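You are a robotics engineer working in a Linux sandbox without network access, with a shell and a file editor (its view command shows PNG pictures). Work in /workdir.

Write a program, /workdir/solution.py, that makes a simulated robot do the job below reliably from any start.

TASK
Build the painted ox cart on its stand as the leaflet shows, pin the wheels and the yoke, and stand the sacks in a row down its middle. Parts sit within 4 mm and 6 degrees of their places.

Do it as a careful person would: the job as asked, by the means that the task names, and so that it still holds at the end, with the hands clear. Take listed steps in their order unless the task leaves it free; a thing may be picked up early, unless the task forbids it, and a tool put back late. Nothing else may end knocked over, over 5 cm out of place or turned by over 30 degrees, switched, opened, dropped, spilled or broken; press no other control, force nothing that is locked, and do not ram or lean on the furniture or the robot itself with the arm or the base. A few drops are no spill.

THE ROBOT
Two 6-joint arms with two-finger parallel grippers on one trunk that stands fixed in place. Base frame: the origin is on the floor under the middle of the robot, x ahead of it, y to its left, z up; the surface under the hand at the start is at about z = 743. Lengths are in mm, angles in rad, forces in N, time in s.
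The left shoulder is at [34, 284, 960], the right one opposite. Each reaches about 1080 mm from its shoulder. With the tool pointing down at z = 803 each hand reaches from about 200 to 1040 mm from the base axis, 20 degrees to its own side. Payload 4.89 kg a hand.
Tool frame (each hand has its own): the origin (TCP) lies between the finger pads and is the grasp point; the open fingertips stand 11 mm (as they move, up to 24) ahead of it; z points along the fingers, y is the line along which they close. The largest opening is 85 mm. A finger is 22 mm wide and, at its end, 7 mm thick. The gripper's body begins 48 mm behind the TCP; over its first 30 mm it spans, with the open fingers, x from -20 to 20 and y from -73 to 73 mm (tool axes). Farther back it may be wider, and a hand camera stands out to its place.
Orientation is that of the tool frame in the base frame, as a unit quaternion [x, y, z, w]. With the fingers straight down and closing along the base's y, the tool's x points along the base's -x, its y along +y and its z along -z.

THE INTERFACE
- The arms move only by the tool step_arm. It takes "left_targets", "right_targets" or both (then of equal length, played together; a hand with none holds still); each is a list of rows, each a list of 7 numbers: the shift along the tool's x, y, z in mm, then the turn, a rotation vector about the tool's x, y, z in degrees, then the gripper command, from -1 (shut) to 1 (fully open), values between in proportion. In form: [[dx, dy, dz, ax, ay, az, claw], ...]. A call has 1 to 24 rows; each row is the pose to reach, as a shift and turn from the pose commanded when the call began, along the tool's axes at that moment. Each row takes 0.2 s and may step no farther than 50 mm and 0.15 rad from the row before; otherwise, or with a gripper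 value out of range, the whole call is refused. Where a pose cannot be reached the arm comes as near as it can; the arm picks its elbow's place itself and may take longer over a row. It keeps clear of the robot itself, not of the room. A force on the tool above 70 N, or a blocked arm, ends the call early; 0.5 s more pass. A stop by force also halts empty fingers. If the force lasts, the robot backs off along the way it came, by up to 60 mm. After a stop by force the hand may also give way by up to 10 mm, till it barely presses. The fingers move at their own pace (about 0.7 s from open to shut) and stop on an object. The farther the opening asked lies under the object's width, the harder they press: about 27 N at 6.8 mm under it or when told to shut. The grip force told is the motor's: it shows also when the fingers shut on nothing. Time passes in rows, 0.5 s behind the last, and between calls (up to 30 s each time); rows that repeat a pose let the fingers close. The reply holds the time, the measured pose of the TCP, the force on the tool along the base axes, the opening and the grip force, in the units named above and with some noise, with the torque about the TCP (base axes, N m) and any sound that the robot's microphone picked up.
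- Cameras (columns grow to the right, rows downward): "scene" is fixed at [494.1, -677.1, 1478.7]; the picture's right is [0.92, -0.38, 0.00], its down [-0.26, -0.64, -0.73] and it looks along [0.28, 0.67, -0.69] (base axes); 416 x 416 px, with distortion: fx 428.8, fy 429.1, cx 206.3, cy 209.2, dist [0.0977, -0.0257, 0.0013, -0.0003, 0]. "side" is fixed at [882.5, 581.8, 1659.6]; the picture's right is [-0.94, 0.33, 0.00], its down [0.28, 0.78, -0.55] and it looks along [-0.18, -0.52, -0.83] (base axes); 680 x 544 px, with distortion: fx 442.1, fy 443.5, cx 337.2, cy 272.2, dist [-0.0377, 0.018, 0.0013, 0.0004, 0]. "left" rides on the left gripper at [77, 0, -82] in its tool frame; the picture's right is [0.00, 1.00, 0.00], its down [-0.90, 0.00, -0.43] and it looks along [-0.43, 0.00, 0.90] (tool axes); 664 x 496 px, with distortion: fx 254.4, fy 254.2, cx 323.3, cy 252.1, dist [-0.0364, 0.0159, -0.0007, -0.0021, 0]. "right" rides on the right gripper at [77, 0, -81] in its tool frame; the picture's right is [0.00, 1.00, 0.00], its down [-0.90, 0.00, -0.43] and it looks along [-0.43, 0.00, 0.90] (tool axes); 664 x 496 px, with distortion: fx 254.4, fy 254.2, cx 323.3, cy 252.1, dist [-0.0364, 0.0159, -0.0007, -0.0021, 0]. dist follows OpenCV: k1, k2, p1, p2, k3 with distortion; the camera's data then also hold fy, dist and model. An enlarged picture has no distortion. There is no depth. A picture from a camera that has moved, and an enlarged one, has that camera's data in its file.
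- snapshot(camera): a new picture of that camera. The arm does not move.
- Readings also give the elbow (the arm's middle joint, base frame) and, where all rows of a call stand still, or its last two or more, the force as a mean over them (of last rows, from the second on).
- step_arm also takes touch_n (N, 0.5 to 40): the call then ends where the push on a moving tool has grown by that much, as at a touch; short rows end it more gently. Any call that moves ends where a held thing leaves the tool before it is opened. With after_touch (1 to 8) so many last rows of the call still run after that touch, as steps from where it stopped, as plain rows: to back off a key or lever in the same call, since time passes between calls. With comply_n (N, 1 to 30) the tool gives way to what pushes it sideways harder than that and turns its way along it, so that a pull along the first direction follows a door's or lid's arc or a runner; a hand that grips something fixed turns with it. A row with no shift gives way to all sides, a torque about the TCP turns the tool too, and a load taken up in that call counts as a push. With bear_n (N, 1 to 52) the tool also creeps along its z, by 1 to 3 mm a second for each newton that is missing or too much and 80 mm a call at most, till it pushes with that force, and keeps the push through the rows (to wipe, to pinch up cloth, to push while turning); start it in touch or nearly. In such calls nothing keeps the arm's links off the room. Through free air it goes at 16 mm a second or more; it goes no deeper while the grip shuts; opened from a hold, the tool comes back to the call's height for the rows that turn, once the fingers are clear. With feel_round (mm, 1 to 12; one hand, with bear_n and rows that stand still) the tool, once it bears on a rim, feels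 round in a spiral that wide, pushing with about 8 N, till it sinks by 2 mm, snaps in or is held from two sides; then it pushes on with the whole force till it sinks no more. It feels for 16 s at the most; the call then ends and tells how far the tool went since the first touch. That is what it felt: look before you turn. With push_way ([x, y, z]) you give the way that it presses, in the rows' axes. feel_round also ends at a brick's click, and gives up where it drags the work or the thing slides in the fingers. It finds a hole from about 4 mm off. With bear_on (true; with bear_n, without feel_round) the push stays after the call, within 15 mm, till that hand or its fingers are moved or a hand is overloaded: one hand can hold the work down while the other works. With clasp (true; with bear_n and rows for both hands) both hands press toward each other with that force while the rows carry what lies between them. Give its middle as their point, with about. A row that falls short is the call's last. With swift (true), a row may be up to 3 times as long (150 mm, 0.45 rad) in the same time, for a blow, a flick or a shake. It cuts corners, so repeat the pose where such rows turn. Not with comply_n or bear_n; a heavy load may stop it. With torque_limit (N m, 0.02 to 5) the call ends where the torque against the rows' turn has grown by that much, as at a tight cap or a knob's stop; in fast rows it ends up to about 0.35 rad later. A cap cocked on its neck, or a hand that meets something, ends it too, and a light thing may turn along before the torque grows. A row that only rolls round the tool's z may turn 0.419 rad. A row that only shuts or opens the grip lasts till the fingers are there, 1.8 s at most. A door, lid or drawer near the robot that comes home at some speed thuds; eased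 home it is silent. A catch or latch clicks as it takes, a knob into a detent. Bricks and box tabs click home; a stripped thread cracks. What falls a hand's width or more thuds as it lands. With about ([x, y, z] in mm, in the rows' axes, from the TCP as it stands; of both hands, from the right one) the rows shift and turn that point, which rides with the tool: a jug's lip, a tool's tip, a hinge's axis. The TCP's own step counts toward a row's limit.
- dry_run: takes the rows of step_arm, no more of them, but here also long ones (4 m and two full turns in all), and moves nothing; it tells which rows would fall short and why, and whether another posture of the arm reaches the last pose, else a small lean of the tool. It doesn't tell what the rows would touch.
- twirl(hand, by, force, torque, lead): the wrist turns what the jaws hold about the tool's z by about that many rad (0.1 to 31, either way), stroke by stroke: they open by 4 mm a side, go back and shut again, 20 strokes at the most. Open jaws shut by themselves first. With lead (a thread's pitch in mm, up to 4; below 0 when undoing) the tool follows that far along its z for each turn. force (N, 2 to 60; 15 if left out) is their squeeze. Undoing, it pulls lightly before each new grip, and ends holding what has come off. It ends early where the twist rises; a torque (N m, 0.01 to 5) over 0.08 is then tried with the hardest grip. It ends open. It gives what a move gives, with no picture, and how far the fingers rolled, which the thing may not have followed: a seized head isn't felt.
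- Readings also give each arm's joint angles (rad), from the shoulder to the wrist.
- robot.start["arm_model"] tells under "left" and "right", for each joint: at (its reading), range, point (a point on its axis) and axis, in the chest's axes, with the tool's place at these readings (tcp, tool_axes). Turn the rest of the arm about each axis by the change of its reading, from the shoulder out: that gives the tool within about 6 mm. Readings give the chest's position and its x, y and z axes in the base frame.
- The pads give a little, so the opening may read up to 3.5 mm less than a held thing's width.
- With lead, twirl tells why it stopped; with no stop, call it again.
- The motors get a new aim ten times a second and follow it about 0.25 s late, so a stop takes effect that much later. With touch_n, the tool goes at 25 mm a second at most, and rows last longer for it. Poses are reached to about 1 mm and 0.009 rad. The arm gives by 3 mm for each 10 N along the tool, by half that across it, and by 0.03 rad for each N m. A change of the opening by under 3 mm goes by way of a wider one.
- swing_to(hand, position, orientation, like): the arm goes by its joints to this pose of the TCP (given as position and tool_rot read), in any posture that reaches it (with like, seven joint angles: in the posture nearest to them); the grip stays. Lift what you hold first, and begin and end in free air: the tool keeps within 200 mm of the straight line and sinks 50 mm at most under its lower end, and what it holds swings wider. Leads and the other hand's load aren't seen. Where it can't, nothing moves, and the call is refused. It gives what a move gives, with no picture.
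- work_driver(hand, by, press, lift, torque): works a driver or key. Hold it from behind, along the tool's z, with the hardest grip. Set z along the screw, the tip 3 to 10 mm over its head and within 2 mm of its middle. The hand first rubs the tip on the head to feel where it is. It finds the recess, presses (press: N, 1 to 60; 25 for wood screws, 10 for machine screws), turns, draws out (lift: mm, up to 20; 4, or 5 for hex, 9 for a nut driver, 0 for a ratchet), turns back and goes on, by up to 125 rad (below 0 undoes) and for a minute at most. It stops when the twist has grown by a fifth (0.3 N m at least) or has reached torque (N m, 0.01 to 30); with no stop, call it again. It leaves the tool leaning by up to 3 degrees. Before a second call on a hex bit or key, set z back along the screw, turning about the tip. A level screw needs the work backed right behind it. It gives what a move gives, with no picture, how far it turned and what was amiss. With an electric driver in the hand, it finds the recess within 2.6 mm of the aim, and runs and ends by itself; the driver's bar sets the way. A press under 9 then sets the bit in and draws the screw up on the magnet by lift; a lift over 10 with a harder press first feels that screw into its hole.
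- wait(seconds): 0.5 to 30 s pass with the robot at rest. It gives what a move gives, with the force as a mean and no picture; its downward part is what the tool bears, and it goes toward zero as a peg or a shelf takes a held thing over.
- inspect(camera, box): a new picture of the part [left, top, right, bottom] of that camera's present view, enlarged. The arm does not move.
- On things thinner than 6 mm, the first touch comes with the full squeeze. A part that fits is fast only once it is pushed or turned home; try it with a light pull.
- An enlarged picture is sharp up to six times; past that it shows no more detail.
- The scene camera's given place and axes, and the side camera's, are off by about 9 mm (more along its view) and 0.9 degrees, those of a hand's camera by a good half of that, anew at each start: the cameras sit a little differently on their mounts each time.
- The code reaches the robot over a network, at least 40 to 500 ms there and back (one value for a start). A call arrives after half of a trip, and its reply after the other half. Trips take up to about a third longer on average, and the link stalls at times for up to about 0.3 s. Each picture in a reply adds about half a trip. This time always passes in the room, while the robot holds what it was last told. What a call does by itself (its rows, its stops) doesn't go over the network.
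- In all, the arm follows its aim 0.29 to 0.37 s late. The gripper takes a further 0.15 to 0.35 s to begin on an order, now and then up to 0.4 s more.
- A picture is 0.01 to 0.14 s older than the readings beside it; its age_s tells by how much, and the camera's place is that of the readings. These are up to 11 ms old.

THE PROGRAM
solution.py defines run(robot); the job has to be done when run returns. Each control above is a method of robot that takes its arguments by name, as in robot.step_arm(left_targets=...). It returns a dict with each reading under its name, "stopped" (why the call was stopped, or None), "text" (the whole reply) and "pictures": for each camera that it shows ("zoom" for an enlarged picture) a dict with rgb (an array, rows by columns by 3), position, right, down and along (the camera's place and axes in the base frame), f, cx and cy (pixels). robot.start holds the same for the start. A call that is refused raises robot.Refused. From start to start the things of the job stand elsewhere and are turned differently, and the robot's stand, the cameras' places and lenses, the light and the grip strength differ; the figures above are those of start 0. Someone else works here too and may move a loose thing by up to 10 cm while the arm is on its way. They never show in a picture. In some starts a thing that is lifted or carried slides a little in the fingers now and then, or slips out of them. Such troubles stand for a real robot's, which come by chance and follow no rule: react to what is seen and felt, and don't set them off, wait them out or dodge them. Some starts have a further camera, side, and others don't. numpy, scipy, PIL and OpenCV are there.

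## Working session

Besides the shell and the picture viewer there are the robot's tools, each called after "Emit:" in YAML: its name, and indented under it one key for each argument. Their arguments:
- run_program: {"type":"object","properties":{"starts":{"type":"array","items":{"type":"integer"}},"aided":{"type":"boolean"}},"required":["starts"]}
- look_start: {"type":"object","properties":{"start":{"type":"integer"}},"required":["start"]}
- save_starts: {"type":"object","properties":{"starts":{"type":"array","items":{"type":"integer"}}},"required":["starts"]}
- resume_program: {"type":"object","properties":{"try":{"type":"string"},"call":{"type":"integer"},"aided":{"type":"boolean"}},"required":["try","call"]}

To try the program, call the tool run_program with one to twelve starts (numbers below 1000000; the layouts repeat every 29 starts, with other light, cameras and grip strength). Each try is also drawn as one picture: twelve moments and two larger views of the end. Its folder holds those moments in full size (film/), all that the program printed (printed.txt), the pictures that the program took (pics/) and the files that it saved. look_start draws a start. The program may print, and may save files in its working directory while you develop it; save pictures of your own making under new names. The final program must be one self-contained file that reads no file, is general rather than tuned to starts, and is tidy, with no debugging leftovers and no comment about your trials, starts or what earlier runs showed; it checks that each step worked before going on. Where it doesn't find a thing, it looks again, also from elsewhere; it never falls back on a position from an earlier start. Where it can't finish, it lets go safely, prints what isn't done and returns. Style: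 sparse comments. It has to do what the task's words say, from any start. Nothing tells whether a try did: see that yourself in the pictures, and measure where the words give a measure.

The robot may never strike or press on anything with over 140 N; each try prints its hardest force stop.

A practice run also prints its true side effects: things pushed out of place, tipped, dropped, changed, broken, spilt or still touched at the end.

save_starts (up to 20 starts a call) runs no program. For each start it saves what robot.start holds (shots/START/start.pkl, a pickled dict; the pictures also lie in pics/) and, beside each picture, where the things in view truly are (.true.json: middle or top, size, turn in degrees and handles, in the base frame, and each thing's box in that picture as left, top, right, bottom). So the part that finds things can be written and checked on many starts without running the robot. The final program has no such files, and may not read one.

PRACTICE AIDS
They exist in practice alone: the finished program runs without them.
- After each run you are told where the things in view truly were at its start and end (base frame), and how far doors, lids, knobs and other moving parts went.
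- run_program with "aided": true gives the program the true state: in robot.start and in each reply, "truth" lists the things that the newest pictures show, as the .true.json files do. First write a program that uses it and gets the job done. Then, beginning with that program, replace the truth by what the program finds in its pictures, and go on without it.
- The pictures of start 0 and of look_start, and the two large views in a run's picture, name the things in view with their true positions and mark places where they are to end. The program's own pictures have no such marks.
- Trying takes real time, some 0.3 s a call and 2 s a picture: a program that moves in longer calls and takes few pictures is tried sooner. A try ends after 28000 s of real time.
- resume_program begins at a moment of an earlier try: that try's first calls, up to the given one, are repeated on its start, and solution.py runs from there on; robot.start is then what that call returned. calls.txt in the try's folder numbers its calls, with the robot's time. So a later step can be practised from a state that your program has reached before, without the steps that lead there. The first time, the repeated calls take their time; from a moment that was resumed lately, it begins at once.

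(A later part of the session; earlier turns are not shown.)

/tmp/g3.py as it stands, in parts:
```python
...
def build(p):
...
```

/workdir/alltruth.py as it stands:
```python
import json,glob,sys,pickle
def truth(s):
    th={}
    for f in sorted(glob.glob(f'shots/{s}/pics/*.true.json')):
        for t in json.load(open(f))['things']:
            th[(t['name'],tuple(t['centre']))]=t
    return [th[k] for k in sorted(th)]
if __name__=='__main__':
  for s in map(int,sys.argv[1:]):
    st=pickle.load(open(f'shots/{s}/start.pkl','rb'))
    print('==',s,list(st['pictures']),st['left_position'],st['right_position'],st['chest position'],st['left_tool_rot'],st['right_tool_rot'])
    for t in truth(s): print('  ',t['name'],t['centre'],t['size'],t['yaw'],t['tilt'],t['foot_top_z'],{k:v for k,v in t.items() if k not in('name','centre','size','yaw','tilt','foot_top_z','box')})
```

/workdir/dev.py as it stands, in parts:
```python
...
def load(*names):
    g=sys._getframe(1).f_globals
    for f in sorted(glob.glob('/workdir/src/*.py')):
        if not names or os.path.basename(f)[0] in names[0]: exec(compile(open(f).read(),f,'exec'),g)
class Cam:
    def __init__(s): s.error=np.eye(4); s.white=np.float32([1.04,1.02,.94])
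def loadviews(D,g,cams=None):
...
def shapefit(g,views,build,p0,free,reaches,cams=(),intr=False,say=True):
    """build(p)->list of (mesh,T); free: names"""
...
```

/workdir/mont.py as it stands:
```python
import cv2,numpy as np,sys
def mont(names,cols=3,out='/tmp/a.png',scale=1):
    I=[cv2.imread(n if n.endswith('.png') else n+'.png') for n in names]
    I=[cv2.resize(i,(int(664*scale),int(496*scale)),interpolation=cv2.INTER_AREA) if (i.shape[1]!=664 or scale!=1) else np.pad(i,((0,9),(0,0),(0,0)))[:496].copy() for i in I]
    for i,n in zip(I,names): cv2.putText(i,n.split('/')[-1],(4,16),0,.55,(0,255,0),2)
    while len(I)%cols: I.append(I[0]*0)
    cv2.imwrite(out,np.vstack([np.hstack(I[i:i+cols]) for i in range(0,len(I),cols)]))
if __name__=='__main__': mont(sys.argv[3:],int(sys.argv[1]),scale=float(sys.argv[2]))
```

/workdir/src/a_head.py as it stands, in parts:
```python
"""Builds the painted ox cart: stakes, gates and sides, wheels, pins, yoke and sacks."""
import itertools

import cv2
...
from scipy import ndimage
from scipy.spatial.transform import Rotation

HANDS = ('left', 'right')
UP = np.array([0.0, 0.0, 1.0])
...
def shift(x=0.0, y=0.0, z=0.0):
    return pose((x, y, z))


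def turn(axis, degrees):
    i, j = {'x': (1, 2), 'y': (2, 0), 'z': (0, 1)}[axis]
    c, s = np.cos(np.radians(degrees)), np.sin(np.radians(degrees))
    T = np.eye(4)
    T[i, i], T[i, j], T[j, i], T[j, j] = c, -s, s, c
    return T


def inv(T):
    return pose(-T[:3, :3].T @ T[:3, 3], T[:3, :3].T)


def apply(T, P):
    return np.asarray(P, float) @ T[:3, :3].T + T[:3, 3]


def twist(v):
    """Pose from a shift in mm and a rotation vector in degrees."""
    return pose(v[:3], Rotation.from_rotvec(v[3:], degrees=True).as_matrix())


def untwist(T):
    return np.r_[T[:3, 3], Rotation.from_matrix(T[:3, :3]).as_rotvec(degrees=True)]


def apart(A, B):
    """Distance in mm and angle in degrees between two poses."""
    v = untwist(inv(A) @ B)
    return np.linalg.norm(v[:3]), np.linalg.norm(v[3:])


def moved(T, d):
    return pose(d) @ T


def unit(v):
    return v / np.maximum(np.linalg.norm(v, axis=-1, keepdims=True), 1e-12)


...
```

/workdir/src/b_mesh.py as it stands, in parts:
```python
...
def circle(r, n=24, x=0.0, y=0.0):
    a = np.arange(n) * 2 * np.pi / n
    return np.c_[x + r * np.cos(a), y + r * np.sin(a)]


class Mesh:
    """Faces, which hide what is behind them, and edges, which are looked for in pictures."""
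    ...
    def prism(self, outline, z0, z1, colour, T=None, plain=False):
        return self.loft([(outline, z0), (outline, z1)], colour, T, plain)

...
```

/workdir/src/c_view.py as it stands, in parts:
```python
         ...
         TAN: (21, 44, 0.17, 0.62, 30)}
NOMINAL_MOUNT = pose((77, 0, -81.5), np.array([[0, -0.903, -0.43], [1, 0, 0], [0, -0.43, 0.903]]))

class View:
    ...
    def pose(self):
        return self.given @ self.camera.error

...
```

View /tmp/c.png

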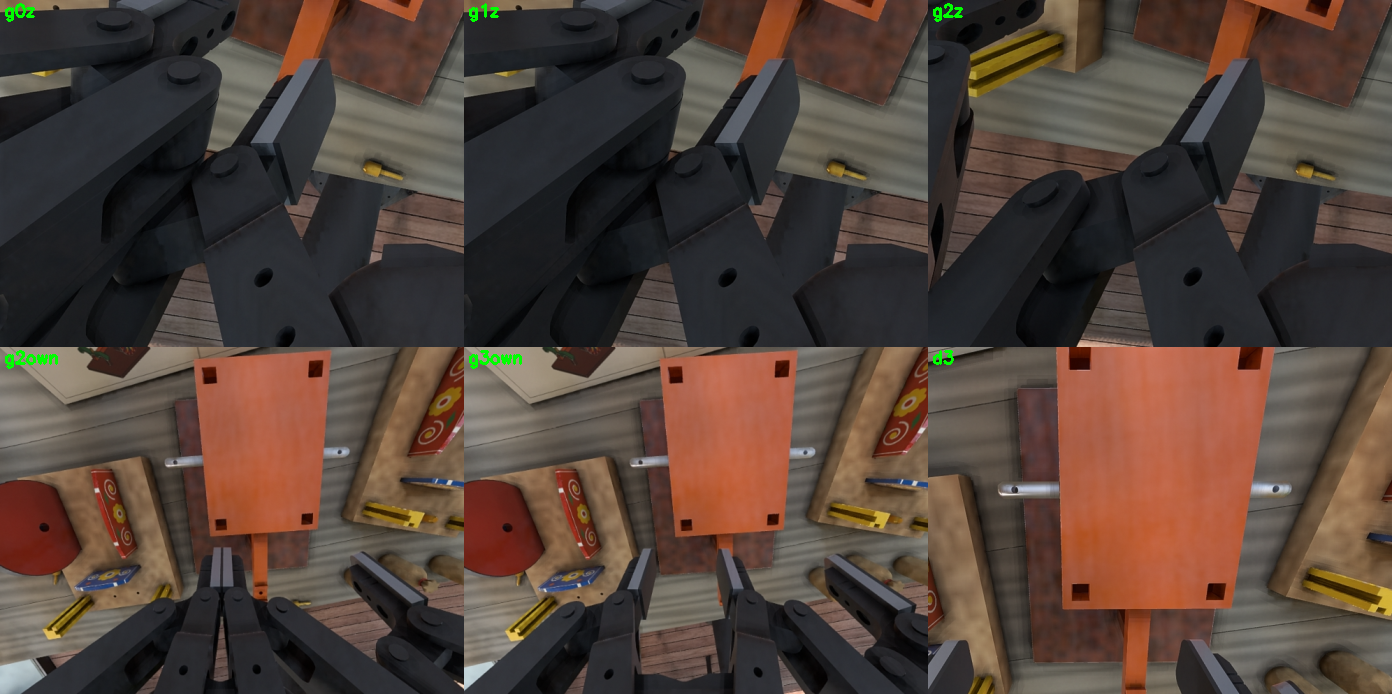

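```bash
cd /workdir
cat > src/e_arm.py <<'E'
# ---------------------------------------------------------------- the arms

UPPER_ARM, FOREARM, WRIST_OFFSET, WRIST, TOOL = 425.0, 392.0, 134.0, 100.0, 242.0
JOINT_LOW = np.array([-2.9, -1.5, 0.3, -1.1, 0.3, -2.98])
JOINT_HIGH = np.array([2.9, 1.9, 2.75, 4.7, 2.84, 2.98])
FLANGE = pose(R=np.array([[-1, 0, 0], [0, 0, -1], [0, -1, 0.0]]))
MIRROR = np.diag([1.0, -1, 1, 1])
OPEN = 85.0


def chain(a, b, radius, gap):
    """Balls (x, y, z, radius) along a line."""
    n = int(np.linalg.norm(np.subtract(b, a)) / gap) + 2
    return np.c_[np.linspace(a, b, n), np.full(n, radius)]


def carry(T, balls):
    return np.c_[apply(T, balls[:, :3]), balls[:, 3]]


def finger_reach(width):
    """How far the fingertips stand ahead of the TCP."""
    return np.sqrt(57.5 ** 2 - (width / 2 - 5.7) ** 2) - 33


def linkage(width):
    """Lines (y0, z0, y1, z1, radius, half breadth) of one finger, the pad first."""
    h, tip = width / 2, finger_reach(width)
    swing = np.arctan2(tip + 33, h - 5.7) - 0.99
    crank = (30.6 + 31.7 * np.cos(swing), -83.5 + 31.7 * np.sin(swing))
    return [(h + 3.7, tip - 3.7, h + 3.7, tip - 35, 3.7, 11), (h + 7, tip - 20, h + 9, tip - 42, 5, 11),
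            (h + 8, tip - 44.5, h + 25.5, tip - 51, 7.5, 16), (13.2, -77.5, h + 7.5, tip - 44.5, 6.5, 19.5),
            (h + 25.5, tip - 51, *crank, 7.5, 15), (*crank, 30.6, -83.5, 8, 15)]


@functools.lru_cache(None)
def hand_balls(width):
    """The hand with its camera, as balls in the tool frame."""
    balls = [chain((0, 0, -108), (0, 0, -250), 42, 25), chain((0, -18, -88), (0, 18, -88), 24, 18),
             chain((84, -10, -96), (84, 10, -96), 23, 20), chain((84, 0, -100), (35, 0, -145), 14, 15)]
    for y0, z0, y1, z1, r, half in linkage(width):
        for side, x in itertools.product((1, -1), (r - half, 0, half - r)):
            balls.append(chain((x, side * y0, z0), (x, side * y1, z1), r, 1.7 * r))
    return np.concatenate(balls)


@functools.lru_cache(None)
def hand_mesh(width):
    """The hand as it blocks a camera's view."""
    mesh = Mesh().box(-23, 23, -42, 42, -140, -66, PLAIN, plain=True)
    mesh.prism(circle(41, 10), -300, -95, PLAIN, plain=True)
    across = turn('y', 90) @ turn('z', 90)
    for y0, z0, y1, z1, r, half in linkage(width):
        for side in (1, -1):
            a, b = np.array([side * y0, z0]), np.array([side * y1, z1])
            d = unit(b - a) * (r + 0.8)
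            e = np.array([-d[1], d[0]])
            mesh.prism(np.array([a - d - e, b + d - e, b + d + e, a - d + e]), -half - 0.8, half + 0.8,
                       PLAIN, across, plain=True)
    return mesh


class Room:
    """Boxes and upright-in-their-frame cylinders (pose, half sizes, round) to keep clear of."""

    def __init__(self, blocks, balls=None):
        self.R = np.array([T[:3, :3] for T, _, _ in blocks])
        self.p = np.array([T[:3, 3] for T, _, _ in blocks])
        self.half = np.array([half for _, half, _ in blocks], float)
        self.round = np.array([r for _, _, r in blocks], bool)
        self.balls = balls

    def clearance(self, balls):
        local = np.abs((balls[None, :, :3] - self.p[:, None]) @ self.R)
        local[self.round, :, 0] = np.hypot(local[self.round, :, 0], local[self.round, :, 1])
        local[self.round, :, 1] = -1e3
        d = local - self.half[:, None]
        out = np.maximum(d, 0)
        gap = (np.sqrt((out * out).sum(2)) + np.minimum(d.max(2), 0) - balls[:, 3]).min()
        if self.balls is not None:
            between = distance.cdist(balls[:, :3], self.balls[:, :3]) - balls[:, 3:] - self.balls[:, 3]
            gap = min(gap, between.min() - 6)
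        return gap


class Camera:
    def __init__(self):
        self.error, self.offset = np.eye(4), np.eye(4)
        self.white = np.ones(3, np.float32)


class Arm:
    """One arm: its kinematics, its readings and its moves."""

    def __init__(self, robot, name):
        self.robot, self.name = robot, name
        self.flip = np.eye(4) if name == 'left' else MIRROR
        self.side = self.flip[1, 1]
        start = robot.start
        self.base = np.add(start['arm_model'][name]['point'][0], start['chest position']) * [1, self.side, 1]
        self.camera = Camera()
        self.read(start)
        self.opening = self.width
        self.mount = NOMINAL_MOUNT
        self.load = np.zeros((0, 4))

    def read(self, reply):
        get = lambda key: reply[f'{self.name}_{key}']
        self.sensed = pose(get('position'), Rotation.from_quat(get('tool_rot')).as_matrix())
        self.width = float(get('width'))
        self.force = np.array(reply.get(f'{self.name}_mean force', get('force')), float)
        self.stopped = reply['stopped']

    @property
    def at(self):
        return self.camera.offset @ self.sensed

    def joints(self, T, slack=0.0):
        """Joint angles for this tool pose with the elbow up, or None."""
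        T = self.flip @ T @ self.flip
        w = T[:3, 3] - TOOL * T[:3, 2] - self.base
        if np.hypot(w[0], w[1]) < 2 * WRIST_OFFSET:
            return None
        q1 = -np.arctan2(w[1], w[0]) - np.arcsin(WRIST_OFFSET / np.hypot(w[0], w[1]))
        A = turn('z', np.degrees(q1))[:3, :3]
        w, R = A @ w, A @ T[:3, :3]
        q5, phi = np.arccos(np.clip(-R[1, 2], -1, 1)), np.arctan2(-R[0, 2], -R[2, 2])
        M = (turn('y', np.degrees(phi)) @ turn('x', np.degrees(q5)) @ FLANGE)[:3, :3].T @ R
        a, b = w[0] - WRIST * np.cos(phi), w[2] + WRIST * np.sin(phi)
        c = (a * a + b * b - UPPER_ARM ** 2 - FOREARM ** 2) / (2 * UPPER_ARM * FOREARM)
        if abs(c) > 1:
            return None
        q3 = np.arccos(c)
        q2 = np.arctan2(a, b) - np.arctan2(FOREARM * np.sin(q3), UPPER_ARM + FOREARM * c)
        q = np.array([q1, q2, q3, q2 + q3 - phi, q5, -np.arctan2(M[1, 0], M[0, 0])])
        return q if np.all((q > JOINT_LOW - slack) & (q < JOINT_HIGH + slack)) else None

    def frames(self, q):
        """Shoulder, elbow, first wrist joint and tool, of the arm taken as a left one."""
        q = np.degrees(q)
        shoulder = pose(self.base) @ turn('z', -q[0]) @ turn('y', q[1])
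        elbow = shoulder @ shift(z=UPPER_ARM) @ turn('y', q[2])
        wrist = elbow @ shift(z=FOREARM) @ turn('y', -q[3])
        tool = wrist @ shift(WRIST, -WRIST_OFFSET) @ turn('x', q[4]) @ shift(y=-TOOL) @ FLANGE @ turn('z', -q[5])
        return shoulder, elbow, wrist, tool

    def tool(self, q):
        return self.flip @ self.frames(q)[3] @ self.flip

    LINKS = (chain((0, -138, 0), (0, -138, UPPER_ARM), 62, 70),
             chain((0, -7, 0), (0, -7, FOREARM), 50, 45),
             np.concatenate([chain((0, 8, 0), (0, -WRIST_OFFSET, 0), 46, 35),
                             chain((-15, -WRIST_OFFSET, 0), (WRIST, -WRIST_OFFSET, 0), 46, 35)]))

    def balls(self, q, width=None, load=None):
        *links, tool = self.frames(q)
        hand = [hand_balls(round(self.width if width is None else width)), self.load if load is None else load]
        return np.concatenate([carry(self.flip @ T, b) for T, b in zip(links, self.LINKS)]
                              + [carry(self.flip @ tool @ self.flip, np.concatenate(hand))])

    @property
    def q(self):
        return self.joints(self.at, slack=1.0)

    def clearance(self, room, T, width=None, load=None):
        q = self.joints(T)
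        return -np.inf if q is None else room.clearance(self.balls(q, width, load))

    def play(self, poses, **options):
        """Runs through tool poses, each a row; gives the reason if it was stopped."""
        claw = float(np.clip(2 * self.opening / OPEN - 1, -1, 1))
        origin = self.at
        for i in range(0, len(poses), 24):
            rows = [[*map(float, untwist(inv(origin) @ T)), claw] for T in poses[i:i + 24]]
            self.read(self.robot.step_arm(**{self.name + '_targets': rows}, **options))
            if self.stopped:
                break
            origin = poses[i:i + 24][-1]
        return self.stopped

    def line(self, goal, step=8.0, **options):
        """A straight, exact move; with touch_n it ends at a touch."""
        start = self.at
        v = untwist(inv(start) @ goal)
        n = int(max(np.linalg.norm(v[:3]) / step, np.linalg.norm(v[3:]) / min(step, 5))) + 1
        return self.play([start @ twist(v * (i + 1) / n) for i in range(n)], comply_n=30, **options)

    def settle(self, goal, within=0.25, tries=3):
        for _ in range(tries):
            far, turned = apart(self.at, goal)
            if far < within and turned < within:
                break
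            self.line(goal)

    def grip(self, opening):
        self.opening = opening
        self.play([self.at] * 4)

    def wait(self, seconds=0.5):
        self.read(self.robot.wait(seconds=seconds))

    def between(self, qa, qb, step, bend):
        """Joint angles from qa to qb, so close that the tool steps no more than step mm and bend degrees."""
        n = 1
        while True:
            qs = np.linspace(qa, qb, n + 1)
            tools = [self.tool(q) for q in qs]
            worst = max(max(np.divide(apart(a, b), (step, bend))) for a, b in zip(tools, tools[1:]))
            if worst <= 1:
                return list(qs[1:])
            n = int(n * worst) + 1

    def route(self, room, goal, margin=14.0):
        """Joint angles of a clear way to goal, or None."""
        qa, qb = self.q, self.joints(goal)
        if qa is None or qb is None:
            return None
        ends = [(self.tool(q), room.clearance(self.balls(q))) for q in (qa, qb)]

        def clear(a, b):
            for q in self.between(a, b, 16, 5):
                T = self.tool(q)
                need = min([margin] + [gap - 1.5 + 0.1 * apart(E, T)[0] for E, gap in ends])
                if room.clearance(self.balls(q)) < need:
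                    return False
            return True

        def raised(T, lift):
            inward = unit((self.base * [1, self.side, 1] - T[:3, 3]) * [1, 1, 0])
            options = (self.joints(moved(T, UP * lift + inward * k), 0.05) for k in (0, 0.2 * lift, 0.5 * lift, lift))
            return next((q for q in options if q is not None), None)

        def ways():
            yield []
            lifts = sorted(itertools.product((0, 40, 90, 150, 230), repeat=2), key=sum)[1:]
            for la, lb in lifts:
                yield [raised(T, lift) for (T, _), lift in zip(ends, (la, lb)) if lift]
            chance = np.random.default_rng(0)
            for _ in range(150):
                a, b = (self.joints(moved(T, chance.uniform((-1, -1, 0), (1, 1, 1.5)) * chance.uniform(20, 130)), 0.05)
                        for T, _ in ends)
                middle = (qa + qb) / 2 + chance.normal((-0.1, -0.3, 0, 0, 0, 0), 0.25)
                yield [a, np.clip(middle, JOINT_LOW, JOINT_HIGH), b]

        for vias in ways():
            if all(q is not None for q in vias):
                stops = [qa, *vias, qb]
                if all(clear(a, b) for a, b in zip(stops, stops[1:])):
                    return stops
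        return None

    def follow(self, stops):
        step = 24 if len(self.load) else 36
        qs = [q for a, b in zip(stops, stops[1:]) for q in self.between(a, b, step, 6.5)]
        if len(qs) > 1:
            qs = [(stops[0] + qs[0]) / 2] + qs
        before = ([stops[0]] + qs)[-2]
        qs[-1:] = [before + (qs[-1] - before) * k for k in (0.6, 0.85, 0.95, 1.0)]
        return self.play([self.tool(q) for q in qs])


E
python3 - <<'E'
s=open('/workdir/src/a_head.py').read()
s=s.replace("import itertools\n","import functools\nimport itertools\n").replace("from scipy.spatial.transform","from scipy.spatial import distance\nfrom scipy.spatial.transform")
open('/workdir/src/a_head.py','w').write(s)
s=open('/workdir/src/c_view.py').read()
s=s.replace("return self.given @ self.camera.error","return self.camera.offset @ self.given @ self.camera.error")
s=s.replace("np.array([[0, -0.903, -0.43], [1, 0, 0], [0, -0.43, 0.903]]))","(turn('y', -25.45) @ turn('z', 90))[:3, :3])")
open('/workdir/src/c_view.py','w').write(s)
s=open('/workdir/dev.py').read()
s=s.replace("s.error=np.eye(4);","s.error=np.eye(4); s.offset=np.eye(4);")
open('/workdir/dev.py','w').write(s)
E
cat > xp.py <<'E'
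import pickle
from PIL import Image
np.set_printoptions(precision=2,suppress=True,linewidth=200)
def down(p,yaw=0,pitch=0,roll=0): return pose(p)@turn('z',yaw)@turn('x',roll)@turn('y',180-pitch)
def lookat(eye,target,roll=0):
    z=unit(np.array(target,float)-eye);d=unit(UP-z*z[2])
    return pose(eye,np.c_[np.cross(d,z),d,z])@turn('z',roll)@inv(NOMINAL_MOUNT)
class X:
    def __init__(s,robot):
        s.r=robot;s.a={h:Arm(robot,h) for h in HANDS};s.log=[]
        s.blocks=[(shift(800,0,693),(290,900,50),False),(shift(848,7,803),(90,110,60),False),(shift(1100,0,850),(80,200,100),False)]
    def go(s,h,T):
        a=s.a[h];o=s.a['right' if h=='left' else 'left']
        st=a.route(Room(s.blocks,o.balls(o.q)),T)
        if st is None: print('NO ROUTE',h,T[:3,3],a.joints(T,1));return
        r=a.follow(st)
        if r or apart(a.at,T)[0]>3: print('go',h,T[:3,3],r,apart(a.at,T))
    def snap(s,cam,name,P=None,z=6):
        a=s.a[cam];box=None
        if P is not None:
            l=apply(inv(a.at@NOMINAL_MOUNT),P);u,v=l[:2]/l[2]*254.4+[323.3,252.1];w,hh=664/z,496/z
            x=min(max(u-w/2,0),664-w);y=min(max(v-hh/2,0),496-hh);box=[int(x),int(y),int(x+w),int(y+hh)]
        r=s.r.snapshot(camera=cam) if box is None else s.r.inspect(camera=cam,box=box)
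        p=r['pictures'][cam if box is None else 'zoom']
        Image.fromarray(p['rgb']).save(name+'.png')
        d={k:v for k,v in p.items() if k!='rgb'}; d.update(name=name,cam=cam,box=box,read={h:(s.a[h].at,s.a[h].width) for h in HANDS})
        s.log.append(d); pickle.dump(s.log,open('log.pkl','wb'))
E
cat src/[abce]*.py xp.py > solution.py; cat >> solution.py <<'E'
def run(robot):
    x=X(robot);L,R='left','right';A=x.a[L];go=x.go
    go(R,down([600,-300,1050]))
    for i,(p,yaw,pit) in enumerate([([830,-40,960],0,10),([800,-60,960],90,0),([800,-70,960],150,-10),([740,-60,970],-70,-10)]):
        go(R,down(p,yaw,pit)); x.snap(R,f'c{i}',[830,10,863],1.6)
    go(R,down([600,-300,1050]))
    for i,(p,yaw,pit) in enumerate([([830,40,960],0,10),([840,80,960],-90,0),([800,70,960],-150,-10),([740,60,970],70,-10)]):
        go(L,down(p,yaw,pit)); x.snap(L,f'd{i}',[830,10,863],1.6)
    C=np.array([700,150,1020])
    go(L,down(C,0))
    go(R,lookat([600,-200,1120],C+[0,0,70]));x.snap(R,'g0');x.snap(R,'g0z',C+[-20,0,70],2)
    go(L,down(C,-107));x.snap(R,'g1z',C+[0,0,70],2)
    A.grip(0);x.snap(R,'g2z',C+[0,0,70],2);x.snap(L,'g2own');x.snap(R,'g2zz',C+[0,0,20],5)
    A.grip(42);x.snap(L,'g3own')
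    def show(n,yaw,dz,z):
        go(L,down(C,yaw));x.snap(L,n+'own');x.snap(L,n+'ownz',C-UP*dz,2.5);x.snap(R,n+'a',C-UP*dz,z)
        go(L,down(C,yaw-90));x.snap(R,n+'b',C-UP*dz,z)
    def pick(p,yaw,pit=0):
        T=down(p,yaw,pit);go(L,moved(T,UP*70));A.line(T);print('line',untwist(inv(T)@A.at));A.settle(T);print('settled',untwist(inv(T)@A.at));A.grip(0);print('grip',A.width,A.force);A.line(moved(T,UP*70));print('lifted',A.width,A.force)
    def put(p,yaw,pit=0,h=25):
        T=down(p,yaw,pit);go(L,moved(T,UP*80));A.line(moved(T,UP*h));A.settle(moved(T,UP*h));print('hover',untwist(inv(T)@A.at))
        print(A.line(moved(T,-UP*3),step=3,touch_n=8),untwist(inv(T)@A.at),A.force);A.wait();print(A.force);A.grip(42);A.line(moved(T,UP*70))
    pick([663.6,194.1,845],-2.7)
    go(R,lookat([600,-100,960],[700,150,980]))
    show('st',-10,45,6)
    H=apply(shift(848.43,6.85,863)@turn('z',-8.31),[-70,48,70])
    put(H,-8.31);x.snap(L,'sti',H-UP*30,4)
    pick([718.9,266.0,830],-92.7);show('ga',-15,35,5);put([718.9,266.0,830],-92.7)
    pick([864,436,770],6);show('yo',-15,15,3.5)
    go(L,down(C,-15,0,-40));x.snap(R,'yoc',C-UP*10,5)
    put([864,436,770],6)
    go(R,down([520,-220,860],0,30));x.snap(R,'k0',[594,-163,784],2.5)
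    go(R,down([520,-200,860],40,30));x.snap(R,'k1',[594,-163,784],2.5)
E
```

```text
(no output)
```

Emit:
run_program:
  starts: [0]

```text
start 0: the program ran to its end; ended at 209 s after 105 calls; force stops 8, the hardest at 83 N; side effects: cart wheel left is still touched; picture: runs/009_start0/film.png
truly, at the start (base frame, mm): cart stand middle [795.0, 16.0, 803.0], turned -98.0 degrees; painted wheel middle [822.0, 320.0, 816.0], turned -2.0 degrees; brass pin middle [551.0, -50.0, 749.0], turned 172.0 degrees; cart side middle [815.0, 218.0, 791.0], turned -3.0 degrees; cart gate middle [720.0, 267.0, 794.0], turned -93.0 degrees; painted wheel middle [830.0, -349.0, 816.0], turned 158.0 degrees; brass pin middle [702.0, -261.0, 770.0], turned -111.0 degrees; cart side middle [866.0, -253.0, 791.0], turned -21.0 degrees; cart gate middle [758.0, -260.0, 794.0], turned -111.0 degrees; grooved stake middle [671.0, 345.0, 801.0], turned -93.0 degrees; grooved stake middle [664.0, 195.0, 801.0], turned -93.0 degrees; grooved stake middle [737.0, -171.0, 801.0], turned 69.0 degrees; grooved stake middle [682.0, -311.0, 801.0], turned 69.0 degrees; ox yoke middle [864.0, 436.0, 756.0], turned 6.0 degrees; brass pin middle [722.0, 407.0, 749.0], turned 59.0 degrees; little coffee sack middle [594.0, -163.0, 784.0], turned -52.0 degrees
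truly, at the end (base frame, mm): cart stand middle [795.0, 16.0, 803.0], turned -98.0 degrees; painted wheel middle [910.0, 450.0, 840.0], turned -164.0 degrees; brass pin middle [551.0, -50.0, 749.0], turned 172.0 degrees; cart side middle [913.0, 326.0, 791.0], turned 4.0 degrees; cart gate middle [811.0, 363.0, 794.0], turned -86.0 degrees; painted wheel middle [830.0, -349.0, 816.0], turned 158.0 degrees; brass pin middle [702.0, -261.0, 770.0], turned -111.0 degrees; cart side middle [866.0, -253.0, 791.0], turned -21.0 degrees; cart gate middle [758.0, -260.0, 794.0], turned -111.0 degrees; grooved stake middle [753.0, 435.0, 801.0], turned -86.0 degrees; grooved stake middle [787.0, 65.0, 889.0], turned -98.0 degrees; grooved stake middle [737.0, -171.0, 801.0], turned 69.0 degrees; grooved stake middle [682.0, -311.0, 801.0], turned 69.0 degrees; ox yoke middle [879.0, 499.0, 756.0], turned 1.0 degrees; brass pin middle [747.0, 508.0, 749.0], turned 81.0 degrees; little coffee sack middle [594.0, -163.0, 784.0], turned -52.0 degrees
line [-0.1   0.    0.7  -0.12 -0.11  0.16]
settled [ 0.51  0.28  0.5  -0.34  0.35  0.16]
grip 20.1 [-0.11 -0.09  0.04]
lifted 20.1 [ 0.8 -0.3  0.6]
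go right [ 638.56   -3.6  1002.31] None (np.float64(3.114637861158161), np.float64(0.5363377022363635))
hover [ -0.18   0.16 -25.     0.02   0.23  -0.05]
None [ 0.53  0.16  0.5  -0.24 -0.1   0.07] [-0.9  1.3  4.5]
[-0.7   1.28  4.23]
line [ 0.21  0.19 -0.1   0.08  0.08  0.3 ]
settled [ 0.01  0.3   0.4   0.17  0.16 -0.11]
grip 6.0 [ 1.18 -0.14  0.19]
lifted 6.0 [-0.8  0.8 -0.1]
hover [  0.9   -0.04 -24.7   -0.25  -0.4   -0.11]
None [-0.28  0.51  0.1   0.16 -0.   -0.11] [0.3 1.4 6.1]
[-0.37  0.7   6.73]
go left [864. 436. 840.] None (np.float64(3.5242020373412273), np.float64(0.4600021354881274))
line [ -4.    -0.22 -52.5    0.61  -5.13   0.49]
settled [ -5.78   0.5  -51.6    1.23  -5.91   0.49]
grip 14.1 [-1.28 -2.69  7.73]
lifted 9.3 [-0.3 -0.5 -1.4]
hover [ -4.57   1.43 -74.5   -0.27  -5.76  -0.09]
stopped in row 3 (left hand): the force on the tool changed by as much as was asked; the commanded pose now lies on the row's line, as far along as the tool got [ -4.85   2.1  -74.3   -0.03  -5.97  -0.09] [-0.6 -0.6  2.1]
[ 0.09 -0.29  0.63]
```

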